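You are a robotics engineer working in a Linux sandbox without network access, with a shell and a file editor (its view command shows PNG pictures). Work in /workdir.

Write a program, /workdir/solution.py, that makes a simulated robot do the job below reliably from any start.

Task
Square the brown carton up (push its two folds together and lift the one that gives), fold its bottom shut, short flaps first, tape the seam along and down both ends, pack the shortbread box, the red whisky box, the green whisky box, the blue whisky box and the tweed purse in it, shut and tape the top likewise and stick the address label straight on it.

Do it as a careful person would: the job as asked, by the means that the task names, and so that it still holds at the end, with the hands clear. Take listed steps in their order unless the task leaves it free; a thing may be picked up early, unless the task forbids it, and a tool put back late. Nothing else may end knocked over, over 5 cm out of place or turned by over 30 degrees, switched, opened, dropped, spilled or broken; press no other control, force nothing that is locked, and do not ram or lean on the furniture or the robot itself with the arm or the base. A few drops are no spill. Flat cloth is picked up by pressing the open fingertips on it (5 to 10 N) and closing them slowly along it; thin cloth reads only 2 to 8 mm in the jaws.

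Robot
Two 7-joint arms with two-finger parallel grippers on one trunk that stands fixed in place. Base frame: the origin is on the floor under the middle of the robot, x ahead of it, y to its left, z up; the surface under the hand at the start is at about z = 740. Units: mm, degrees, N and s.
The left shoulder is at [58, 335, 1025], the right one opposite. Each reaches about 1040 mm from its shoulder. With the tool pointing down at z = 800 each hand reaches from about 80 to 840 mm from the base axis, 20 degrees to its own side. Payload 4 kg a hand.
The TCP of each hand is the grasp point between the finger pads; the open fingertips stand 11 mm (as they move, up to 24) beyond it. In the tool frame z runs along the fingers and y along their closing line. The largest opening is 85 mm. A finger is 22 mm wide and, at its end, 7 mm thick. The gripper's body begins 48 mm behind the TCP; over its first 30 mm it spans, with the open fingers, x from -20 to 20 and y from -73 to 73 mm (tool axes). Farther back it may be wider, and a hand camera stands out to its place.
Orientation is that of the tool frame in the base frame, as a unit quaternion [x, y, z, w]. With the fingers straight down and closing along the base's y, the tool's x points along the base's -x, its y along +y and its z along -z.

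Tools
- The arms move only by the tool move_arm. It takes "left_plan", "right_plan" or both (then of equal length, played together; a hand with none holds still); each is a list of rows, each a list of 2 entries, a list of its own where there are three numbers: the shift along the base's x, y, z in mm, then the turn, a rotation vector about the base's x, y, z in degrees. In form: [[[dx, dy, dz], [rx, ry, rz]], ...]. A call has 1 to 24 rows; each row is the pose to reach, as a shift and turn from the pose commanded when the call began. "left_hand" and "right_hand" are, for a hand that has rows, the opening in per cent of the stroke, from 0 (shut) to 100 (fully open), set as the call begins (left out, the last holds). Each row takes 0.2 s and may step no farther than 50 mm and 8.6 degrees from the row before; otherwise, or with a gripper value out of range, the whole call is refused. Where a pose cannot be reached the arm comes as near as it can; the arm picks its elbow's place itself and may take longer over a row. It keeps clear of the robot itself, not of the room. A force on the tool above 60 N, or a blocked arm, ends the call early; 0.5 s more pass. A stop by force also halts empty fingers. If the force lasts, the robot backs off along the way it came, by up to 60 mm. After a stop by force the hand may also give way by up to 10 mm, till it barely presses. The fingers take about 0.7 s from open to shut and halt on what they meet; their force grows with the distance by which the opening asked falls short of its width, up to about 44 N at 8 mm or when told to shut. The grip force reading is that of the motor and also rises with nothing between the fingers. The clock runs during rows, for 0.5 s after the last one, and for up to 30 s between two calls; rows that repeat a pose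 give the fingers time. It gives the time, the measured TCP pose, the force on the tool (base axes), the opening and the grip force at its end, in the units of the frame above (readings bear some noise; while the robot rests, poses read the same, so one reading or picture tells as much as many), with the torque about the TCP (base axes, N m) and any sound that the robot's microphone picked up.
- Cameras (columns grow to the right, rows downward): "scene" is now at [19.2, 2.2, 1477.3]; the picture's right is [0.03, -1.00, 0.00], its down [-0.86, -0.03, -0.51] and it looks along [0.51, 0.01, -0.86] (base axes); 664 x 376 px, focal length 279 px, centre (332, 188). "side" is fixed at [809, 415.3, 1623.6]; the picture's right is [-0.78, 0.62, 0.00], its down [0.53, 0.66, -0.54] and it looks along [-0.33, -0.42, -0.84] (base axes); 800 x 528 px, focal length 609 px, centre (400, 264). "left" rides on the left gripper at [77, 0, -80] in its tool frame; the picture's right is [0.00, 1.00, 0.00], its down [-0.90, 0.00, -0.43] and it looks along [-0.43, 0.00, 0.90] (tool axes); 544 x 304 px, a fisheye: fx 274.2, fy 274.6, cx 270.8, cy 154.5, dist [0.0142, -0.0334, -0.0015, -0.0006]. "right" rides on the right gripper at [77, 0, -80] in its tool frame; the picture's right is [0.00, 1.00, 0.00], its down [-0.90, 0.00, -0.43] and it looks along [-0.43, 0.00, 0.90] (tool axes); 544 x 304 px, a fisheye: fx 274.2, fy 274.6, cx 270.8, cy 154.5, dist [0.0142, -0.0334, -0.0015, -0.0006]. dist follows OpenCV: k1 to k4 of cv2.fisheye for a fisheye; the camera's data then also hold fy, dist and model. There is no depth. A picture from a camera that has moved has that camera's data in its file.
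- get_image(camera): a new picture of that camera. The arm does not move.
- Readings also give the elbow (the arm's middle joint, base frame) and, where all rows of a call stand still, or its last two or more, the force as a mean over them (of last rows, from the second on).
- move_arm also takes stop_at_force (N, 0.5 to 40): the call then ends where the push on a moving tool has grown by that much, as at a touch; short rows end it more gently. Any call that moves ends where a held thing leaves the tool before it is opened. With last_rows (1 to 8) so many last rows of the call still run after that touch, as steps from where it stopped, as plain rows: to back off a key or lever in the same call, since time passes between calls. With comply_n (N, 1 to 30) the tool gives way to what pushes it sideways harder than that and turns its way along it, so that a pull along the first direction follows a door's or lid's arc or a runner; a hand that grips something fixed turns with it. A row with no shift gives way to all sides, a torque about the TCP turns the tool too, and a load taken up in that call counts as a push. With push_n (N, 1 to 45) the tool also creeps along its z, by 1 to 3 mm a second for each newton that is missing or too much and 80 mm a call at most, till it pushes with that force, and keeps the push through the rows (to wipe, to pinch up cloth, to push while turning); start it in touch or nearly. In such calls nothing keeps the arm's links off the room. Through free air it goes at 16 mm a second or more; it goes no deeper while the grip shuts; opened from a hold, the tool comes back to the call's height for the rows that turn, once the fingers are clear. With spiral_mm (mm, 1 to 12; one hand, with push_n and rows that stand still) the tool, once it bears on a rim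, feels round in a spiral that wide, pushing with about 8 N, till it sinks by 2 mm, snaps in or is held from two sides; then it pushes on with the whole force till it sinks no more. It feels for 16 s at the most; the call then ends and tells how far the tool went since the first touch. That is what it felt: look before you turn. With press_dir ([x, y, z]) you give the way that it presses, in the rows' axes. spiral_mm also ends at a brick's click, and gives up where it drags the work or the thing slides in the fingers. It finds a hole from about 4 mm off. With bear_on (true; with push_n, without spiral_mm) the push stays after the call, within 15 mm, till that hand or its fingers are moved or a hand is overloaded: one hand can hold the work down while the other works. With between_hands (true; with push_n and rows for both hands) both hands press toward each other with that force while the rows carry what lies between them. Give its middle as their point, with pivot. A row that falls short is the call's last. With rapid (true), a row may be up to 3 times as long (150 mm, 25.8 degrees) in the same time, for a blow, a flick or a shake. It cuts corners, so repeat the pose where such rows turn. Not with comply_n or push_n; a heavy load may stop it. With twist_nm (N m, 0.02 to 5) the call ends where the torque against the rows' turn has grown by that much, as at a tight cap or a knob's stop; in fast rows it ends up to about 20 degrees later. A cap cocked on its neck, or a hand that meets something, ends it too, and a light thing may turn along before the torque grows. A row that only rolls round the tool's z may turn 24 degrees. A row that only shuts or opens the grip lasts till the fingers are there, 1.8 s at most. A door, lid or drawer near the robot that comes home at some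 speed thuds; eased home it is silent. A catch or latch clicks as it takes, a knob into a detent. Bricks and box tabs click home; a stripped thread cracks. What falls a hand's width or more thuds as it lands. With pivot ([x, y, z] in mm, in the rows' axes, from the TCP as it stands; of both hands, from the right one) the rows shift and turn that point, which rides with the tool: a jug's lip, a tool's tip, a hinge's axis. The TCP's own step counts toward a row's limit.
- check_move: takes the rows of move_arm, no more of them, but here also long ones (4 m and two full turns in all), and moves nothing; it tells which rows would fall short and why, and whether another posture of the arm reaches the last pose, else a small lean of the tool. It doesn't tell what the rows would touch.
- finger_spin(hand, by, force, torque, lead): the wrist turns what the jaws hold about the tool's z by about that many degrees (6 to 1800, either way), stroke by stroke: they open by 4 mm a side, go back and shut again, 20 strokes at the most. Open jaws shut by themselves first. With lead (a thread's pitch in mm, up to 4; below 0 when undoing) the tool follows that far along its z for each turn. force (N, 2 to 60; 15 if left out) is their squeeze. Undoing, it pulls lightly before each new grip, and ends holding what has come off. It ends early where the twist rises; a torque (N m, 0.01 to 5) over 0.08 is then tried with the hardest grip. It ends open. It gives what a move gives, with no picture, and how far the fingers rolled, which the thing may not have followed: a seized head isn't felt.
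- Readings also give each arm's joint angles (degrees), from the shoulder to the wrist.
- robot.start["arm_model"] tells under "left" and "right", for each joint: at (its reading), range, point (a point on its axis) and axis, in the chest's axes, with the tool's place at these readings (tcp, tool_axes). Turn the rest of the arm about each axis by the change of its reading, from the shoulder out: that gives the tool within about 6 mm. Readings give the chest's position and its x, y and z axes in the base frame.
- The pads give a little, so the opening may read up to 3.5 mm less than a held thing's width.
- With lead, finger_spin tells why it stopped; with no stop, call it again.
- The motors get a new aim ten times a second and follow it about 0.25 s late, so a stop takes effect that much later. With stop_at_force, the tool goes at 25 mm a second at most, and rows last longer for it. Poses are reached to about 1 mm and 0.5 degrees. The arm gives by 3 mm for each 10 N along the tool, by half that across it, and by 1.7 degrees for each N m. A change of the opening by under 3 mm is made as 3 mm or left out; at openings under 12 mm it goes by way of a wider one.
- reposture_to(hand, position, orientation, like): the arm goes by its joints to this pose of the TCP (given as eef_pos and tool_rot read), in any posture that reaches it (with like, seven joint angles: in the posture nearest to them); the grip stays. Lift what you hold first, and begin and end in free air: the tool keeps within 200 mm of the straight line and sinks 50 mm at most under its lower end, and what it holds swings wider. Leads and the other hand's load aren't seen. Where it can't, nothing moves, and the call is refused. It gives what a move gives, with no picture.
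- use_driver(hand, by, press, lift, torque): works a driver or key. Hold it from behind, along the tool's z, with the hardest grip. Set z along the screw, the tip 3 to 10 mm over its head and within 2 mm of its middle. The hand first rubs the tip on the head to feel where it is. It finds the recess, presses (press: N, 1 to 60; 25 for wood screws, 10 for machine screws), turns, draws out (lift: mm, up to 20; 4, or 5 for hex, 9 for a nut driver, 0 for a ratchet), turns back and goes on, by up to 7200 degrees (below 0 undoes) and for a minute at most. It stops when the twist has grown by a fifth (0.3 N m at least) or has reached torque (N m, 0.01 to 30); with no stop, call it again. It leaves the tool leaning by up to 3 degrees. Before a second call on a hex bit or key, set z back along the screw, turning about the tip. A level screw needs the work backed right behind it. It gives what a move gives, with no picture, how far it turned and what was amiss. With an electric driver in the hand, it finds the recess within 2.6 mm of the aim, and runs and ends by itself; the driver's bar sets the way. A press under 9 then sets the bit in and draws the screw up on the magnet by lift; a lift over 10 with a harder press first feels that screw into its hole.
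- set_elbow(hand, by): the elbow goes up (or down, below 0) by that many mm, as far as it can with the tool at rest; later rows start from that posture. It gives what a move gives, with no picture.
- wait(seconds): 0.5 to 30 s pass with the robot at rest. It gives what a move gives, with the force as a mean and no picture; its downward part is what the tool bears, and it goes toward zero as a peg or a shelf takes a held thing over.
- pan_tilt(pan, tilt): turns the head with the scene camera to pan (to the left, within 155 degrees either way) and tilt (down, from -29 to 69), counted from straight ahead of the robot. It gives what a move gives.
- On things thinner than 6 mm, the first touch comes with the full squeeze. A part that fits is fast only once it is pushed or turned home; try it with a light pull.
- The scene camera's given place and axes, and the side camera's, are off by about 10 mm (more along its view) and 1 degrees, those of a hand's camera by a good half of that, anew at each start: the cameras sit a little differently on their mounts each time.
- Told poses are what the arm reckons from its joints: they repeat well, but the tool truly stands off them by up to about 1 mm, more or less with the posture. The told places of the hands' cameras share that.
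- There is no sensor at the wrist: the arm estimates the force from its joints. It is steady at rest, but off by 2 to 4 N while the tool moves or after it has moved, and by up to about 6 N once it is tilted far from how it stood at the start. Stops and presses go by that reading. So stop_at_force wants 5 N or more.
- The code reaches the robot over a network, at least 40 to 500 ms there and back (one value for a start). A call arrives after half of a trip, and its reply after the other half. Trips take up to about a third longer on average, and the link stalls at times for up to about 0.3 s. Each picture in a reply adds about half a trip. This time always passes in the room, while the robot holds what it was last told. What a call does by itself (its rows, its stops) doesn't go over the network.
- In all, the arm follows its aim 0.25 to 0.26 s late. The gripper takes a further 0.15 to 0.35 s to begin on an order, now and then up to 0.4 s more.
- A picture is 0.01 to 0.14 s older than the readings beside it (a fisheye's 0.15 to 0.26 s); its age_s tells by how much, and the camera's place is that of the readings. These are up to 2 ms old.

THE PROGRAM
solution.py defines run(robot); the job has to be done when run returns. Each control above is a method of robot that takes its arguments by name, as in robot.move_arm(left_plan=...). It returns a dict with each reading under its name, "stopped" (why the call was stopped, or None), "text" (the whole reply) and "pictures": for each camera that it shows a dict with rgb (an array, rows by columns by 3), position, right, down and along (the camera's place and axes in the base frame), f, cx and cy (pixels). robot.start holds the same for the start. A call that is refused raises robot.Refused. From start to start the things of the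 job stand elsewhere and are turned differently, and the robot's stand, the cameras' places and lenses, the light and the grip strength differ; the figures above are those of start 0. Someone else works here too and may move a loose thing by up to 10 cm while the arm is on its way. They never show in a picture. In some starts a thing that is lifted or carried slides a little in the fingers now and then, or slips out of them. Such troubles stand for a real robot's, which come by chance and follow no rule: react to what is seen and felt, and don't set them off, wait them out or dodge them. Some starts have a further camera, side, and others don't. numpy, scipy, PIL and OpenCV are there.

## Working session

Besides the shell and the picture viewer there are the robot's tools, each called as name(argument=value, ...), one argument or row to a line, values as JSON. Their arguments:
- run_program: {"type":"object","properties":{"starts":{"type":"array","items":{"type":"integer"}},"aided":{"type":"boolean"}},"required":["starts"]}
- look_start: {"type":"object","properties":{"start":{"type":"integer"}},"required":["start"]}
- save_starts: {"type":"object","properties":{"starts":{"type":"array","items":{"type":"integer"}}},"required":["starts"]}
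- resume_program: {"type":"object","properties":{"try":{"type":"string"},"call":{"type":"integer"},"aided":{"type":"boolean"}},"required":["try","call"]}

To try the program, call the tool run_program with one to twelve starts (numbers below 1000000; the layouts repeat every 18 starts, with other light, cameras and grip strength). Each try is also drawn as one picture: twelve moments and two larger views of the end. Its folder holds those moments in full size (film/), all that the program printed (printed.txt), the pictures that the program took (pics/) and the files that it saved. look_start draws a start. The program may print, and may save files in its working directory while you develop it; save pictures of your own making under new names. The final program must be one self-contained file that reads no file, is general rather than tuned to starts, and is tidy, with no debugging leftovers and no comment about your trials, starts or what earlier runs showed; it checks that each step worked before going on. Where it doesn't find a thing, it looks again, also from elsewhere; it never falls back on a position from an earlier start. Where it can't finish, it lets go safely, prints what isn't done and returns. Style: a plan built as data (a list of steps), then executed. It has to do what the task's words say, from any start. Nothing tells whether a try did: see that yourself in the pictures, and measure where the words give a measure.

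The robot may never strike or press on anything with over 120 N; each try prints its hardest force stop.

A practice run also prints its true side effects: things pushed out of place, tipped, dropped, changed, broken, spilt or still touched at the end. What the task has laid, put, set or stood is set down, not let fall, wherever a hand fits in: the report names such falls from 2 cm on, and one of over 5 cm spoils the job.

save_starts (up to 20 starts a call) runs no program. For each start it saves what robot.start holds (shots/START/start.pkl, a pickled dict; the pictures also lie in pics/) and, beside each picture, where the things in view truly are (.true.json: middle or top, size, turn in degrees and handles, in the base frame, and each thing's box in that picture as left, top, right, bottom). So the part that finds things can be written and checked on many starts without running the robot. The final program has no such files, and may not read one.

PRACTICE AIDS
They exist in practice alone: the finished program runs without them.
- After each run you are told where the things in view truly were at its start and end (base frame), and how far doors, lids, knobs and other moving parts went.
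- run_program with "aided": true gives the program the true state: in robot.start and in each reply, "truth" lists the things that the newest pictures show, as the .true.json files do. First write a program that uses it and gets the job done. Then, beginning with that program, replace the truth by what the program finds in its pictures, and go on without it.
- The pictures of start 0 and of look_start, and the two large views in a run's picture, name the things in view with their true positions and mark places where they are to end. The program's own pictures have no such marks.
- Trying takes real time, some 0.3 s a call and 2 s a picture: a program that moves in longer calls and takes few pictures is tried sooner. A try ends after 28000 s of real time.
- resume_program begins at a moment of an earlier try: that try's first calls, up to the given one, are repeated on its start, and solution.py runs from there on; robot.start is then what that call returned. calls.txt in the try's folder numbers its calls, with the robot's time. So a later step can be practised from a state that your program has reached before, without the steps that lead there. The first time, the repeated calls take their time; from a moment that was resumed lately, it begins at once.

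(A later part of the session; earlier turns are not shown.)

```bash
cd /workdir && cat src/a_core.py
```

```text
import re
from itertools import product

import cv2
import numpy as np
from scipy import ndimage, optimize
from scipy.spatial.transform import Rotation

X, Y, Z = np.eye(3)
HANDS = ("left", "right")
SIDE = {"left": 1, "right": -1}
TABLE = 740.0


class Trouble(Exception):
    """A step did not work out."""


# ---------------------------------------------------------------- geometry

def vec(*v):
    return np.array(v, float)


def norm(v):
    return np.linalg.norm(v, axis=-1)


def unit(v):
    return v / norm(v)[..., None]


def sin(deg):
    return np.sin(np.radians(deg))


def cos(deg):
    return np.cos(np.radians(deg))


def wrap(deg, period=360):
    return (deg + period / 2) % period - period / 2


def turn(axis, deg):
    return Rotation.from_rotvec(unit(axis) * np.radians(deg)).as_matrix()


def axes(z, x):
    """Axes with this z, and with x as near to the given x as may be."""
    z = unit(z)
    x = unit(x - z * (x @ z))
    return np.c_[x, np.cross(z, x), z]


def pose(p=(0, 0, 0), rot=np.eye(3)):
    out = np.eye(4)
    out[:3, :3], out[:3, 3] = rot, p
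    return out


def flat_pose(x, y, yaw, z=TABLE):
    return pose((x, y, z), turn(Z, yaw))


def yaw_of(frame):
    return np.degrees(np.arctan2(frame[1, 0], frame[0, 0]))


def shifted(frame, by):
    return pose(by) @ frame


def at(frame, points):
    return np.asarray(points, float) @ frame[:3, :3].T + frame[:3, 3]


def inv(frame):
    return np.linalg.inv(frame)


def difference(a, b):
    """Shift (mm) and rotation vector (degrees) that lead from pose a to pose b."""
    spin = Rotation.from_matrix(b[:3, :3] @ a[:3, :3].T).as_rotvec()
    return b[:3, 3] - a[:3, 3], np.degrees(spin)


def between(a, b, part):
    shift, spin = difference(a, b)
    rot = Rotation.from_rotvec(np.radians(spin) * part).as_matrix()
    return pose(a[:3, 3] + shift * part, rot @ a[:3, :3])


def subdivide(paths, step, degrees):
    """Cuts paths of equal length into rows that stay in step with one another."""
    rows = [[] for _ in paths]
    for i in range(1, len(paths[0])):
        legs = [difference(p[i - 1], p[i]) for p in paths]
        n = max(1, *(int(np.ceil(max(norm(s) / step, norm(r) / degrees) - 1e-6)) for s, r in legs))
        for out, p in zip(rows, paths):
            out += [between(p[i - 1], p[i], (j + 1) / n) for j in range(n)]
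    return rows


def tip_reach(width):
    """How far the fingertips stand beyond the TCP at this opening."""
    return 23.5 - 0.92 * (56.9 - np.sqrt(57.15 ** 2 - (width / 2 - 5) ** 2))


def tip_pose(point, rot, width=0):
    """The tool's pose with the middle between its fingertips at this point."""
    return pose(point - rot[:, 2] * tip_reach(width), rot)


def viewpoint(eye, target, up):
    """The tool's pose in which its camera looks from eye at target."""
    along = unit(target - eye)
    return pose(eye, axes(along, np.cross(along, up))) @ inv(pose((77, 0, -80), axes(vec(-0.43, 0, 0.9), Y)))


# ---------------------------------------------------------------- arm model

LOW = vec(-175, -126, -175, 2, -175, -117, -175)
HIGH = vec(175, 126, 175, 145, 175, 117, 175)
SENSE = {"left": vec(-1, 1, 1, 1, 1, 1, 1), "right": vec(1, 1, -1, 1, -1, 1, -1)}
SHOULDER = {"left": vec(60, 330, 1025), "right": vec(60, -330, 1025)}
UPPER_ARM, FOREARM, HAND = 420.8, 314.4, 309.5
FLANGE = np.diag([-1.0, -1.0, 1.0])
HAND_BALLS = np.array([  # x, y, z and radius in the tool frame
    (0, 30, 0, 22), (0, -30, 0, 22), (0, 48, -55, 26), (0, -48, -55, 26), (0, 0, -85, 42),
    (78, 0, -97, 26), (-36, 0, -103, 26), (55, 22, -155, 34), (55, -22, -155, 34),
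    (0, 0, -135, 42), (0, 0, -190, 46), (0, 0, -250, 48)], float)


def joint_turn(angle, about_y):
    c, s, o, i = np.cos(angle), np.sin(angle), 0 * angle, 0 * angle + 1
    terms = [c, o, s, o, i, o, -s, o, c] if about_y else [c, -s, o, s, c, o, o, o, i]
    return np.stack(terms, -1).reshape(np.shape(angle) + (3, 3))


def forward(hand, q):
    """TCP, tool axes, elbow, wrist and joint axes for any array of postures."""
    angle = np.radians(q) * SENSE[hand]
    rot, links, joint_axes = np.eye(3), [], []
    for j in range(7):
        rot = rot @ joint_turn(angle[..., j], j % 2)
        links.append(rot[..., 2])
        joint_axes.append(rot[..., 1 if j % 2 else 2] * SENSE[hand][j])
    elbow = SHOULDER[hand] + UPPER_ARM * links[1]
    wrist = elbow + FOREARM * links[3]
    return wrist + HAND * links[6], rot @ FLANGE, elbow, wrist, np.stack(joint_axes, -2)


def tool_at(hand, q):
    return pose(*forward(hand, q)[:2])


def postures(hand, goal, step=6):
    """All postures within the joint ranges that give this pose, one per step of the elbow."""
    span = goal[:3, 3] - HAND * goal[:3, 2] - SHOULDER[hand]
    d = norm(span)
    bend = (d * d - UPPER_ARM ** 2 - FOREARM ** 2) / (2 * UPPER_ARM * FOREARM)
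    if abs(bend) > 1:
        return np.zeros((0, 7))
    swing = np.radians(np.arange(-180, 180, step))[:, None]
    ring = axes(span, Z + 1e-6 * X)
    along = (UPPER_ARM ** 2 + d * d - FOREARM ** 2) / (2 * d)
    out = np.sqrt(UPPER_ARM ** 2 - along ** 2) * (np.cos(swing) * ring[:, 0] + np.sin(swing) * ring[:, 1])
    upper = (along * ring[:, 2] + out) / UPPER_ARM
    fore = (span - upper * UPPER_ARM) / FOREARM
    q4 = np.full(len(upper), np.arccos(bend))
    q2, q1 = np.arccos(np.clip(upper[:, 2], -1, 1)), np.arctan2(upper[:, 1], upper[:, 0])
    rot = joint_turn(q1, 0) @ joint_turn(q2, 1)
    local = np.einsum("nji,nj->ni", rot, fore)
    q3 = np.arctan2(local[:, 1], local[:, 0])
    rest = (rot @ joint_turn(q3, 0) @ joint_turn(q4, 1)).transpose(0, 2, 1) @ goal[:3, :3] @ FLANGE
    found = []
    for s in (1, -1):
        q5 = np.arctan2(s * rest[:, 1, 2], s * rest[:, 0, 2])
        q6 = s * np.arccos(np.clip(rest[:, 2, 2], -1, 1))
        q7 = np.arctan2(s * rest[:, 2, 1], -s * rest[:, 2, 0])
        found.append(np.degrees(np.stack([q1, q2, q3, q4, q5, q6, q7], -1)) * SENSE[hand])
    q = np.concatenate(found)
    return q[joint_margin(q) >= 0]


def follow(hand, q, rows):
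    """The postures through which rows take the arm, and by how much it misses them."""
    track, miss = [q], np.zeros(q.shape[:-1])
    for row in rows:
        for _ in range(3):
            tcp, rot, elbow, wrist, joint_axes = forward(hand, q)
            pivots = np.stack([SHOULDER[hand] + 0 * elbow] * 3 + [elbow] * 2 + [wrist] * 2, -2)
            jac = np.concatenate([np.cross(joint_axes, tcp[..., None, :] - pivots) / 300, joint_axes], -1)
            spin = np.cross(np.swapaxes(rot, -1, -2), row[:3, :3].T).sum(-2) / 2
            error = np.concatenate([(row[:3, 3] - tcp) / 300, spin], -1)
            gram = np.swapaxes(jac, -1, -2) @ jac + 1e-3 * np.eye(6)
            q = q + np.degrees(jac @ np.linalg.solve(gram, error[..., None]))[..., 0]
        track.append(q)
        miss = np.maximum(miss, 300 * norm(error))
    return np.array(track), miss


def joint_margin(q):
    return np.minimum(q - LOW, HIGH - q).min(-1)


def arm_balls(hand, q, load=()):
    """Balls that cover the links (the first ten), the hand and what it holds."""
    tcp, rot, elbow, wrist, _ = forward(hand, q)
    links = [SHOULDER[hand] + (elbow - SHOULDER[hand]) * f for f in (0.35, 0.55, 0.75, 1)]
    links += [elbow + (wrist - elbow) * f for f in (0.22, 0.42, 0.62, 0.8, 1)] + [wrist + 55 * rot[..., 2]]
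    carried = np.vstack([HAND_BALLS, *load])
    held = tcp[..., None, :] + carried[:, :3] @ np.swapaxes(rot, -1, -2)
    radii = np.r_[55, 55, 58, 68, 52, 48, 48, 50, 60, 48, carried[:, 3]]
    return np.concatenate([np.stack(links, -2), held], -2), radii


def block(frame, low, high):
    """An obstacle: the space between two corners given in a frame."""
    low, high = vec(*low), vec(*high)
    return inv(frame @ pose((low + high) / 2)), (high - low) / 2


def distance_to(blocks, points):
    least = np.full(points.shape[:-1], 1e3)
    for into, half in blocks:
        d = np.abs(at(into, points)) - half
        least = np.minimum(least, norm(np.maximum(d, 0)) + np.minimum(d.max(-1), 0))
    return least


OWN_BODY = [block(pose(), (-60, -45, 700), (45, 45, 1420)), block(pose(), (-70, -100, 1420), (70, 100, 1560)),
            block(pose(), (-200, -420, 600), (140, 420, 745))]


# ---------------------------------------------------------------- moving the arms

class Arms:
    """Moves the arms to absolute poses, in postures that keep clear of the obstacles."""

    def __init__(self, robot):
        self.robot, self.state = robot, robot.start
        self.aim = {h: self.tool(h) for h in HANDS}
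        self.load = {h: [] for h in HANDS}
        self.obstacles = lambda hand: []
        self.random = np.random.default_rng(0)

    def tool(self, hand):
        return pose(self.state[hand + "_eef_pos"], Rotation.from_quat(self.state[hand + "_tool_rot"]).as_matrix())

    def joints(self, hand):
        return vec(*self.state[hand + "_joint angles"])

    def force(self, hand):
        return vec(*self.state[hand + "_ft_force"])

    def width(self, hand):
        return self.state[hand + "_grip_width"]

    def wait(self, seconds):
        self.state = self.robot.wait(seconds=seconds)

    def grip(self, **widths):
        self.move(**{h: self.aim[h] for h in widths}, **{h + "_width": w for h, w in widths.items()}, hold=3)

    def move(self, left=None, right=None, left_width=None, right_width=None, step=40, degrees=7, hold=0,
             may_stop=False, **options):
        """Runs through the given poses. Returns why it stopped, which is trouble unless may_stop."""
        goals = {h: g if isinstance(g, list) else [g] for h, g in zip(HANDS, (left, right)) if g is not None}
        rows = subdivide([[self.aim[h], *g] for h, g in goals.items()], step, degrees)
        rows = {h: r + r[-1:] * hold for h, r in zip(goals, rows)}
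        grips = {h + "_hand": float(np.clip(w / 0.85, 0, 100))
                 for h, w in zip(HANDS, (left_width, right_width)) if w is not None}
        stopped = None
        while not stopped and all(rows.values()):
            plans = {h + "_plan": [[v.tolist() for v in difference(self.aim[h], row)] for row in r[:24]]
                     for h, r in rows.items()}
            self.state = self.robot.move_arm(**plans, **grips, **options)
            stopped, done, grips = self.state["stopped"], 24, {}
            self.report()
            for h, r in rows.items():
                self.aim[h] = r[:24][-1]
                off = norm(self.aim[h][:3, 3] - self.tool(h)[:3, 3])
                if off > 15 and not stopped and "push_n" not in options:
                    stopped = f"the {h} hand fell short"
                if stopped or "push_n" in options or (off > 2 and norm(self.force(h)) < 5):
                    self.aim[h] = self.tool(h)
            if stopped and "left the tool" in stopped and not any(self.load[h] for h in rows):
                stopped, done = None, max(1, int(re.search(r"row (\d+)", self.state["text"]).group(1)) - 1)
                done = min(done, len(next(iter(rows.values()))))
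                rest = subdivide([[self.aim[h], *r[done:]] for h, r in rows.items()], 49, 8.4)
                rows, done = dict(zip(rows, rest)), 0
            rows = {h: r[done:] for h, r in rows.items()}
        if stopped and not may_stop:
            raise Trouble(stopped)
        return stopped

    def report(self):
        pass

    def clearance(self, hand, q, links_only=False, other_arm=True):
        """The least gap between the arm in these postures and anything else."""
        centres, radii = arm_balls(hand, q, self.load[hand])
        if links_only:
            centres, radii = centres[..., :10, :], radii[:10]
        other = HANDS[hand == "left"]
        bases = [block(pose(SHOULDER[other]), (-45, -45, -290), (45, 45, 45))]
        gap = (distance_to(OWN_BODY + bases + self.obstacles(hand), centres) - radii).min(-1)
        own_base = [block(pose(SHOULDER[hand]), (-45, -45, -290), (45, 45, 45))]
        gap = np.minimum(gap, (distance_to(own_base, centres[..., 6:, :]) - radii[6:]).min(-1))
        if other_arm:
            theirs, their_radii = arm_balls(other, self.joints(other), self.load[other])
            squares = (centres ** 2).sum(-1)[..., None] - 2 * centres @ theirs.T + (theirs ** 2).sum(-1)
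            gap = np.minimum(gap, (np.sqrt(np.abs(squares)) - their_radii - radii[:, None]).min((-1, -2)))
        return gap

    def rate(self, hand, path, push=None, q=None):
        """Postures to begin a path in, the best first, and their costs; under 100 is sound."""
        q = postures(hand, path[0]) if q is None else q
        if not len(q):
            return q, np.array([1e4])
        track, miss = follow(hand, q, subdivide([path], 45, 9)[0])
        _, rot, elbow, _, joint_axes = forward(hand, track)
        outward = SIDE[hand] * elbow[..., 1]
        cost = 0.25 * np.maximum(0, 24 - joint_margin(track).min(0)) ** 2 + 10 * np.maximum(0, miss - 1)
        cost += 0.08 * np.maximum(0, 35 - self.clearance(hand, track, True, False).min(0)) ** 2
        cost += 0.1 * np.maximum(0, 330 - outward).max(0) + 0.02 * np.maximum(0, outward - 450).max(0)
        cost += 0.05 * np.maximum(0, 1150 - elbow[..., 2]).max(0) + 0.1 * np.maximum(0, -elbow[..., 0]).max(0)
        cost += 0.5 * np.maximum(0, np.abs(np.diff(track, axis=0)).max((0, 2), initial=0) - 12)
        if push is not None:
            lever = np.abs(np.cross(joint_axes[-1, :, 4:6], (HAND + 24) * rot[-1, :, None, :, 2]) @ push).max(-1)
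            cost += 3 * np.maximum(0, 50 - 9000 / lever)
        order = np.argsort(cost + 0.15 * np.abs(q - self.joints(hand)).max(1))
        return q[order], cost[order]

    def route(self, hand, goal):
        """Postures that lead to the goal by straight joint moves which keep clear, or None."""
        ends = np.array([self.joints(hand), goal])
        end_gaps = self.clearance(hand, ends)

        def free(a, b):
            q = np.linspace(a, b, int(np.abs(a - b).max() / 6) + 4)[1:-1]
            need = np.minimum(22, (end_gaps - 4 + 0.6 * np.abs(q[..., None, :] - ends).max(-1)).min(-1))
            return (self.clearance(hand, q) >= need).all(0)

        if free(ends[0], ends[1]):
            return [goal]
        ready = vec(-10, 10, -10 * SIDE[hand], 105, 0, 62, 0)
        trees = [[[q]] for q in ends]
        for spread in (12, 20, 20, 30, 30, 40, 40, 50, 50, 50):
            seeds = [np.array([branch[-1] for branch in tree]) for tree in trees]
            a, b = (s[self.random.integers(len(s), size=150)] for s in seeds)
            via = a + (b - a) * self.random.uniform(-0.2, 1.2, (150, 1)).clip(0, 1)
            via += (ready - via) * self.random.random((150, 1)) ** 2 * (1, 1, 1, 1, 1, 1, 0)
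            via = np.clip(via + self.random.normal(0, spread, via.shape), LOW + 10, HIGH - 10)
            via = via[self.clearance(hand, via) > 25]
            if not len(via):
                continue
            nearest = [norm(via[:, None] - s).argmin(1) for s in seeds]
            linked = [free(s[n], via) for s, n in zip(seeds, nearest)]
            ways = [trees[0][nearest[0][i]] + [via[i]] + trees[1][nearest[1][i]][::-1]
                    for i in np.flatnonzero(linked[0] & linked[1])]
            if ways:
                way = min(ways, key=lambda w: norm(np.diff(w, axis=0)).sum())
                for i in range(len(way) - 2, 0, -1):
                    if free(way[i - 1], way[i + 1]):
                        del way[i]
                return way[1:]
            for tree, near, ok in zip(trees, nearest, linked):
                tree += [tree[near[i]] + [via[i]] for i in np.flatnonzero(ok)]
        return None

    def reposture(self, hand, q, goal=None, splits=2):
        """A straight joint move, cut into pieces along which the tool stays near a straight line."""
        start = self.joints(hand)
        tcp = forward(hand, np.linspace(start, q, 15))[0]
        bow = norm(tcp - np.linspace(tcp[0], tcp[-1], 15)).max()
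        if bow < 150 and tcp[:, 2].min() > min(tcp[0, 2], tcp[-1, 2]) - 30:
            end = tool_at(hand, q) if goal is None else goal
            try:
                self.state = self.robot.reposture_to(hand=hand, position=end[:3, 3].tolist(), like=q.tolist(),
                                                     orientation=Rotation.from_matrix(end[:3, :3]).as_quat().tolist())
            except self.robot.Refused:
                splits -= 1
            else:
                self.report()
                self.aim[hand] = self.tool(hand)
                if self.state["stopped"]:
                    raise Trouble(self.state["stopped"])
                return True
        return splits >= 0 and self.reposture(hand, start + 0.45 * (q - start), None, splits) \
            and self.reposture(hand, q, goal, splits)

    def travel(self, hand, *path, push=None, then=None):
        """Goes to the first pose of a path, in a posture from which the rest of it can be followed."""
        q, cost = self.rate(hand, list(path), push)
        if then is not None and len(q):
            cost = cost + 0.4 * np.abs(q - then).max(1)
            q, cost = q[np.argsort(cost)], np.sort(cost)
        for goal in list(q[cost < min(cost[0] + 40, 500)][:3]) * 2 if len(q) else ():
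            legs = self.route(hand, goal)
            if legs and all(self.reposture(hand, via) for via in legs[:-1]) and self.reposture(hand, goal, path[0]):
                return
        raise Trouble(f"the {hand} arm finds no way")
```

```bash
cd /workdir && cat src/c_job.py | head -420
```

```text
# ---------------------------------------------------------------- the job

LONG, SHORT, FLAP, CARD = 220.0, 150.0, 75.0, 3.0  # the carton, inside its walls
GOODS = {"shortbread box": (110, 55, 36), "red whisky box": (110, 36, 36), "green whisky box": (110, 36, 36),
         "blue whisky box": (110, 36, 36), "tweed purse": (90, 56, 24)}
HALF = vec(LONG / 2 + CARD, SHORT / 2 + CARD, 50.5)


def touching(point, rot, towards, width=0):
    """The tool's pose with the fingertip edge that leads in a direction at this point."""
    lead = 11 * np.clip(30 * rot[:, 0] @ towards, -1, 1)
    return tip_pose(point - rot[:, 0] * lead, rot, width)


def raised(frame, by):
    return shifted(frame, Z * by)


class Job(Senses):

    def tall_blocks(self):
        """Wall lamps, picture light, leaflets, wall, stave rack and label stand, from the table's front edge."""
        return [block(self.room, low, high) for low, high in (
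            ((372, -400, 460), (900, -95, 580)), ((535, -180, 350), (900, 140, 410)),
            ((500, -1200, 0), (900, 1200, 70)), ((530, -1200, 0), (900, 1200, 150)),
            ((560, -1200, 0), (900, 1200, 275)), ((690, -1200, 0), (900, 1200, 1200)),
            ((80, -1200, 0), (900, -410, 148)), ((370, -430, 0), (900, -210, 78)))]

    def room_blocks(self):
        return self.tall_blocks() + [block(self.room, (0, -1200, -100), (900, 1200, 45))]

    def all_blocks(self, hand):
        return self.room_blocks() + ([] if self.carton is None else [block(self.carton, *self.extent())])

    def extent(self):
        return -HALF - Z * self.flaps[0], HALF + Z * self.flaps[1]

    def awkwardness(self, paths):
        """The cost of paths for the arms, with that of coming near the room or each other."""
        balls = np.vstack([HAND_BALLS[2:], (0, 0, -HAND, 60)])
        centres = [np.array([at(p, balls[:, :3]) for p in path]) for path in paths.values()]
        gap = min((distance_to(self.room_blocks(), c) - balls[:, 3]).min() for c in centres)
        if len(centres) == 2:
            apart = norm(centres[0][:, :, None] - centres[1][:, None]) - balls[:, 3] - balls[:, 3:]
            gap = min(gap, apart.min() - 10)
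        return sum(self.rate(h, path)[1][0] for h, path in paths.items()) + 0.5 * max(0, 10 - gap) ** 2

    def easiest(self, paths_of, *choices):
        """The combination of choices whose paths suit the arms best."""
        return min(product(*choices), key=lambda c: self.awkwardness(paths_of(*c)))

    def both(self, path_of, **options):
        return self.move(**{h: path_of(h) for h in HANDS}, **options)

    def travel_both(self, paths):
        for h in HANDS:
            self.travel(h, *paths[h])

    def squeeze(self, left, right, force):
        self.move(left, right, step=50, degrees=8.5, push_n=force, between_hands=True)

    # ------------------------------------------------------------ squaring up

    def square_up(self):
        a, b = self.flat[:3, 0], self.flat[:3, 1]
        middle = self.flat[:3, 3].copy()

        def stop(s, lean, height=0.8):
            return touching(middle + a * s + Z * (height + 22 * sin(lean)), turn(b, -lean) @ axes(-Z, -a), a, 10)

        def lifter(s, height, lean=0):
            return touching(middle + a * s + Z * height, turn(b, lean) @ axes(-Z, a), -a, 10)

        def arc(angle):
            return lifter(LONG / 2 + SHORT * cos(angle) + CARD * sin(angle), SHORT * sin(angle) - 5)

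        def catch(angle, sink=0, back=0):
            z, y = -cos(60) * a - sin(60) * Z, -sin(60) * a + cos(60) * Z
            corner = middle + a * (LONG / 2 + (SHORT - sink) * cos(angle)) + Z * (CARD + (SHORT - sink) * sin(angle))
            corner += CARD * (Z + a * np.tan(np.radians(90 - max(angle, 80) / 2)))
            tips = corner - 20 * (a / np.tan(np.radians(max(angle, 60))) + Z) + 20 * y
            return pose(tips - z * 22 + (a + Z) * 0.7 * back, axes(z, b))

        self.grip(left=34, right=34)
        self.travel("left", stop(-117, 6, 90), stop(-117, 6), push=a)
        self.travel("right", lifter(266, 90, -4), lifter(266, 1, -4), push=a)
        self.move(stop(-117, 6, 10), lifter(266, 10, -4))
        self.move([stop(-117, 6), stop(-106, 6)], [lifter(266, 1, -4), lifter(256, 1, -4)], step=5)
        for force, rise, inward, n in ((42, 12, 0, 8), (22, 35, 6, 8), (6, 6, 2, 4)):
            rows = [shifted(self.aim["right"], (Z * rise - a * inward) * (i + 1) / n) for i in range(n)]
            self.squeeze([self.aim["left"]] * n, rows, force)
        middle += a * ((at(self.tool("left"), (-11, 0, 23.5)) - middle) @ a + 111)
        angles = range(30, 86, 5)
        self.move([stop(-111 - 2 * sin(t), np.clip(t - 40, 6, 25)) for t in angles], [arc(t) for t in angles],
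                  step=20, hold=12)
        self.move(right=[arc(t) for t in range(80, 19, -10)] + [lifter(265, 80), lifter(265, 200)], step=25)
        self.grip(right=40)
        self.travel("right", catch(28, 0, 70), catch(90), catch(131))
        self.move(right=[catch(28, 0, 25), catch(28)], step=12)
        self.move(right=[catch(t, 3 * np.clip((t - 60) / 30, 0, 1)) for t in range(30, 91, 6)], step=20)
        self.move(right=catch(90, 3), hold=5, push_n=18, press_dir=[0, 0, -1])
        sink = catch(90)[2, 3] - self.tool("right")[2, 3] + 5
        self.aim["right"] = raised(self.tool("right"), -5)
        self.move(left=[stop(-140, 25, 30), stop(-250, 25, 200)])
        self.move(right=[catch(t, sink * np.clip((126 - t) / 20, 0, 1)) for t in range(96, 133, 6)], step=20)
        self.wait(8)
        self.move(right=[catch(t, sink * np.clip((126 - t) / 20, 0, 0.6)) for t in range(126, 89, -6)], step=20)
        self.move(right=catch(90, 0, 70), step=15)
        self.carton = pose(middle + Z * HALF[1], axes(b, a))

    # ------------------------------------------------------------ carrying the carton between both hands

    def resting(self, frame, lift=0):
        """The carton's pose at the height at which it stands on the table."""
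        low, high = self.extent()
        down = frame[2, :3]
        out = frame.copy()
        out[2, 3] = TABLE + lift - np.minimum(down * low, down * high).sum()
        return out

    def carry(self, rolling, angles, leans, phases, rise=0):
        """Rolls or swivels the carton on to the work spot, held by the walls that face left and right."""
        self.find_carton()
        start = self.carton
        k = np.argmax(np.abs(start[1, :3]))
        across = start[:3, k] * np.sign(start[1, k])

        def course(angle):
            rots = [turn(across if rolling else Z, angle * f) @ start[:3, :3] for f in np.linspace(0, 1, 16)]
            return [self.resting(pose(p, rot), 10) for p, rot in zip(np.linspace(start[:3, 3], self.spot, 16), rots)]

        def held(h, angle, lean, phase, frame, gap=0):
            out, slant = SIDE[h] * across, turn(across, phase * (np.sign(angle) if rolling else SIDE[h])) @ -Z
            rot = axes(-out * cos(lean) + slant * sin(lean), -slant)
            offset = turn(across, -angle * rolling) @ Z * rise
            return frame @ inv(start) @ touching(start[:3, 3] + offset + out * (HALF[k] + gap), rot, -out, 85)

        def paths(*slant):
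            frames = course(slant[0])
            end = self.resting(frames[-1])
            return {h: [raised(held(h, *slant, start, 40), 40), held(h, *slant, start, 40),
                        *[held(h, *slant, f) for f in frames[::3]],
                        held(h, *slant, end, 25), raised(held(h, *slant, end, 40), 40)] for h in HANDS}

        slant = self.easiest(paths, angles, leans, phases)
        frames, path = course(slant[0]), paths(*slant)
        end = self.resting(frames[-1])
        self.grip(left=85, right=85)
        self.travel_both(path)
        self.both(lambda h: path[h][1])
        self.both(lambda h: held(h, *slant, start), step=10)
        self.squeeze([self.aim["left"]] * 5, [self.aim["right"]] * 5, 15)
        gap = {h: (self.tool(h) - held(h, *slant, start))[:3, 3] @ across * SIDE[h] for h in HANDS}
        self.squeeze(*[[held(h, *slant, f, gap[h]) for f in frames] for h in HANDS], 15)
        self.squeeze(*[[raised(self.aim[h], -d) for d in (3, 6, 8, 10, 11)] for h in HANDS], 12)
        self.both(lambda h: held(h, *slant, end, gap[h] + 25), step=8)
        self.both(lambda h: path[h][-1])
        self.carton = end @ inv(start) @ shifted(start, across * (gap["left"] - gap["right"]) / 2)

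    def stand_bottom_up(self):
        self.carry(True, [90], (20, 27, 35, 45), (-45, -30, -15, -5))

    def turn_lengthwise(self):
        self.spot, yaw = at(self.room, (150, 70, 0)), 10
        for left in range(int(abs(wrap(yaw - yaw_of(self.carton), 180)) // 52), -1, -1):
            self.carry(False, [wrap(yaw - yaw_of(self.carton), 180) / (left + 1)], (65, 80), (-15, 0, 15), 20)

    # ------------------------------------------------------------ flaps

    def top(self):
        """The middle of the upper face as it is with the flaps shut; x runs along the seam."""
        return flat_pose(*self.carton[:2, 3], wrap(yaw_of(self.carton), 180), self.carton[2, 3] + HALF[2] + CARD)

    def bend(self, long, angles, hold):
        """Pushes a pair of flaps through these angles (0 upright, 90 shut), one with each hand."""
        self.find_carton()
        top, face = self.top(), np.sign(angles[-1])

        def path(h, out, lean, sway):
            hinge = top[:3, 3] + out * (SHORT if long else LONG) / 2 - Z * (CARD if long else 6.5)
            side = np.cross(Z, out)
            side *= np.sign(side @ (SHOULDER[h] - hinge))
            rot = axes(-out * sin(lean) - side * sin(sway) - Z * cos(lean), out)

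            def on_flap(angle, gap=0):
                along, normal = Z * cos(angle) - out * sin(angle), face * (out * cos(angle) + Z * sin(angle))
                bulk = 11 * abs(rot[:, 0] @ normal) + 7 * abs(rot[:, 1] @ normal)
                return tip_pose(hinge + along * 52 + normal * (CARD * (face > 0) + bulk + gap), rot)

            ready = shifted(on_flap(0), face * out * (20 + FLAP * abs(sin(angles[0]))))
            back = [on_flap(t) for t in np.linspace(angles[-1], angles[-1] - face * 65, 5)]
            return [raised(ready, 45), ready, *[on_flap(t) for t in np.linspace(0, angles[-1], 13)],
                    *back, raised(back[-1], top[2, 3] + 125 - back[-1][2, 3])]

        def paths(sign, lean_left, lean_right, sway):
            return {h: path(h, top[:3, int(long)] * sign * SIDE[h], lean, sway)
                    for h, lean in zip(HANDS, (lean_left, lean_right))}

        sideways = top[1, int(long)]
        if abs(sideways) > 0.7:
            rows = paths(*self.easiest(paths, [np.sign(sideways)], (20, 30), (20, 30), (0, 12)))
        else:
            rows = paths(*self.easiest(paths, (1, -1), (0, 12, 24), (0, 12, 24), (0, 12)))
        self.grip(left=0, right=0)
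        self.travel_both(rows)
        self.both(lambda h: rows[h][1:15], step=15)
        if angles[-1] > 100:
            self.both(lambda h: self.aim[h], hold=8, push_n=13, press_dir=[0, 0, -1])
        self.wait(hold)
        self.both(lambda h: rows[h][15:], step=20)

    def fold_short(self):
        self.bend(False, (0, 132), 20)

    def fold_long(self):
        self.bend(True, (0, 91), 8)
        self.flaps[0] = 48

    # ------------------------------------------------------------ taping

    def take_gun(self, tilt):
        self.in_hand = gun_grip(tilt)
        grasp = self.gun @ gun_grip(tilt + 2)
        self.grip(right=42)
        self.travel("right", raised(grasp, 100), grasp, then=self.rate("right", self.tape_path())[0][0])
        self.move(right=grasp, step=20)
        self.grip(right=0)
        self.load["right"] = [np.c_[at(inv(self.in_hand), GUN_BALLS[:, :3]), GUN_BALLS[:, 3]]]
        self.move(right=[raised(grasp, 20), raised(grasp, 150)], step=20)

    def return_gun(self):
        grasp = self.gun @ self.in_hand
        self.travel("right", raised(grasp, 130), grasp)
        self.move(right=raised(grasp, 15), step=20)
        self.move(right=raised(grasp, -2), step=4)
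        self.load["right"] = []
        self.grip(right=42)
        self.move(right=raised(grasp, 110), step=25)

    def gun_pose(self, along, height, pitch, aside=0):
        """The right hand's pose with the roller at this place over the seam; the gun runs towards the robot."""
        top = self.top()
        ahead = -top[:3, 0]
        return pose(at(top, (along, -aside, height)), axes(-top[:3, 1], ahead * cos(pitch) - Z * sin(pitch))) @ self.in_hand

    def roller(self):
        return (inv(self.top()) @ self.tool("right") @ inv(self.in_hand))[[0, 2], 3]

    def hold_seam(self):
        top = self.top()

        def straddle(lean, side, height):
            rot = axes(top[:3, 0] * sin(lean) - Z * cos(lean), side * top[:3, 0])
            return touching(at(top, (-85, 0, height)), rot, -Z, 70)

        choice = self.easiest(lambda *c: {"left": [straddle(*c, 80), straddle(*c, 0)]}, (15, 25, 35), (-1,))
        self.grip(left=70)
        self.travel("left", straddle(*choice, 80), straddle(*choice, 0))
        self.move(left=[straddle(*choice, 40), straddle(*choice, 1)], step=10)
        self.move(left=self.aim["left"], hold=5, push_n=18, press_dir=[0, 0, -1], bear_on=True)

    def tape_path(self):
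        return [self.gun_pose(*p) for p in ((150, 10, 60, 100), (140, -50, 48), (125, 0, 48), (100, 12, 75), (-95, 12, 110), (-125, 0, 140), (-125, -50, 140))]

    def tape_ready(self):
        self.find_carton()
        self.travel("right", *self.tape_path())
        self.hold_seam()
        self.snap("side", "right")

    def roll_on(self, facing, *steps):
        """Rolls the gun through steps (on, down, pitch), pressed on a face tilted so far from the top."""
        start = self.roller()
        down = -self.top()[:3, 0] * sin(facing) - Z * cos(facing)
        rows = [self.gun_pose(start[0] + a, start[1] + h, pitch) for a, h, pitch in steps]
        self.move(right=rows, step=5, degrees=3, hold=2, push_n=10, press_dir=down.tolist())
        print(facing, self.roller(), self.force("right"), self.state["right_torque"], self.width("right"))

    def tape(self):
        g, top = self.gun_pose, self.top()
        self.find_carton()
        self.move(right=[g(150, -20, 52, 30), g(140, -50, 48)], step=30)
        self.move(right=g(126, -50, 48), step=4, hold=1)
        self.roll_on(90, *[(0, 0, 48)] * 6)
        self.roll_on(90, (0, 48, 48))
        along = self.roller()[0]
        self.move(right=[g(along, 14, 48), g(along - 2, 24, 52), g(116, 22, 66), g(108, 18, 75)], step=4, degrees=3)
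        self.snap("side")
        self.roll_on(0, *[(0, 0, 75)] * 6)
        self.roll_on(0, (-30, 0, 80), (-5 - self.roller()[0], 0, 85))
        rot = axes(-top[:3, 1] * sin(35) - Z * cos(35), -top[:3, 0])
        hold = touching(at(top, (0, 55, 0)), rot, -Z)
        self.move(left=raised(self.aim["left"], 25), step=15)
        self.move(left=[shifted(self.aim["left"], top[:3, 1] * 90), shifted(hold, top[:3, 1] * 20 + Z * 25), raised(hold, 8)], left_width=0)
        self.move(left=raised(hold, 3), hold=6, push_n=18, press_dir=[0, 0, -1], bear_on=True)
        self.roll_on(0, (-70 - self.roller()[0], 0, 95), (-108 - self.roller()[0], 0, 108))
        self.snap("side")
        height = self.roller()[1]
        self.move(right=[g(-131, height, 112), g(-133, height - 4, 128), g(-131, -6, 141), g(-127, -8, 141)], step=4, degrees=3)
        self.snap("side")
        self.roll_on(-90, *[(0, 0, 141)] * 6)
        self.roll_on(-90, (0, -50 - self.roller()[1], 144))
        for pitch in (130, 124, 118):
            self.roll_on(-90, (0, 0, pitch))
            if "snap" in self.state["text"]:
                break
        self.move(right=[g(-145, -45, 125), g(-150, 40, 110)], step=12)
        self.move(left=shifted(self.aim["left"], Z * 70 + top[:3, 1] * 50), step=20)
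        self.flaps[0] = 3

    # ------------------------------------------------------------ packing

    def stand_upright(self):
        self.spot = at(self.room, (np.clip(470 - self.room[0, 3], 150, 190), 30, 0))
        self.carry(True, [-90], (20, 27, 35), (-75, -60, -45))
        self.carry(True, [-90], (20, 27, 35), (-85, -75, -60), 8)

    def spread(self):
        self.bend(True, (0, -60), 4)

    def pack(self, name, lower_at, shove_to, floor):
        """Lowers a thing into the carton, crosswise, and moves it along, which shoves its neighbour aside."""
        length, width, height = GOODS[name]
        self.find_carton()
        place, top = self.find_thing(name), self.top()

        def paths(hand, pick_side, put_side):
            h = HANDS[hand]
            grasp = place @ tip_pose(Z * (height - 19), axes(-Z, pick_side * X), width)
            put = top @ tip_pose(vec(lower_at, 0, floor + height - 19 - 107), axes(-Z, put_side * Y), width)
            return {h: [raised(grasp, 80), raised(grasp, 200), raised(put, 200 - floor)]}

        (h, path), = paths(*self.easiest(paths, (0, 1), (1, -1), (1, -1))).items()
        grasp, put = raised(path[0], -80), raised(path[2], floor - 200)
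        self.park(HANDS[h == "left"])
        self.grip(**{h: width + 22})
        self.travel(h, *path, put)
        self.move(**{h: grasp}, step=20)
        self.grip(**{h: width - 4})
        self.load[h] = [vec((35, 0, 20, 30), (-35, 0, 20, 30))]
        self.move(**{h: [raised(grasp, 20), *path[1:], raised(put, 25)]}, step=30)
        self.snap("side")
        shove = top[:3, 0] * (shove_to - lower_at)
        if shove.any():
            self.move(**{h: [raised(put, 5), shifted(raised(put, 5), shove)]}, step=8)
        self.move(**{h: shifted(raised(put, -6), shove)}, step=3, stop_at_force=6, may_stop=True)
        self.load[h] = []
        self.grip(**{h: width + 8})
        self.move(**{h: raised(self.aim[h], 200 - floor)}, step=30)

    def park(self, hand):
        rest = pose((380, SIDE[hand] * 330, 1080), axes(-Z, -X))
        if norm(self.tool(hand)[:3, 3] - rest[:3, 3]) > 20:
            self.travel(hand, rest)

    def place_for_top(self):
        self.spot, yaw = at(self.room, (230, 200, 0)), -50
        for left in range(int(abs(wrap(yaw - yaw_of(self.carton), 180)) // 52), -1, -1):
            self.carry(False, [wrap(yaw - yaw_of(self.carton), 180) / (left + 1)], (50, 65), (-15, 0, 15), 10)


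def gun_grip(tilt):
    """The hand's pose on the gun's handle, leaning over towards the roll."""
    return pose((-196, 34.5, 4), axes(vec(-sin(tilt), 0, -cos(tilt)), -X))


GUN_BALLS = vec((0, 4, 0, 30), (-50, 30, 0, 36), (-104, 60, 0, 58), (-235, 34, 0, 18), (-283, 34, 0, 18))


PLAN = [
    ("survey", Job.survey),
    ("square", Job.square_up),
    ("bottomup", Job.stand_bottom_up),
    ("short1", Job.fold_short),
    ("lengthwise", Job.turn_lengthwise),
    ("long1", Job.fold_long),
    ("gun1", Job.take_gun, 36),
    ("ready1", Job.tape_ready),
    ("tape1", Job.tape),
    ("back1", Job.return_gun),
    ("upright", Job.stand_upright),
    ("spread", Job.spread),
    ("pack1", Job.pack, "shortbread box", -35, -35, 6.5),
    ("pack2", Job.pack, "red whisky box", 32, -16, 3),
    ("pack3", Job.pack, "green whisky box", 39, 39, 6.5),
    ("pack4", Job.pack, "blue whisky box", -38, -38, 42),
    ("pack5", Job.pack, "tweed purse", 30, 30, 42),
    ("place2", Job.place_for_top),
]
```

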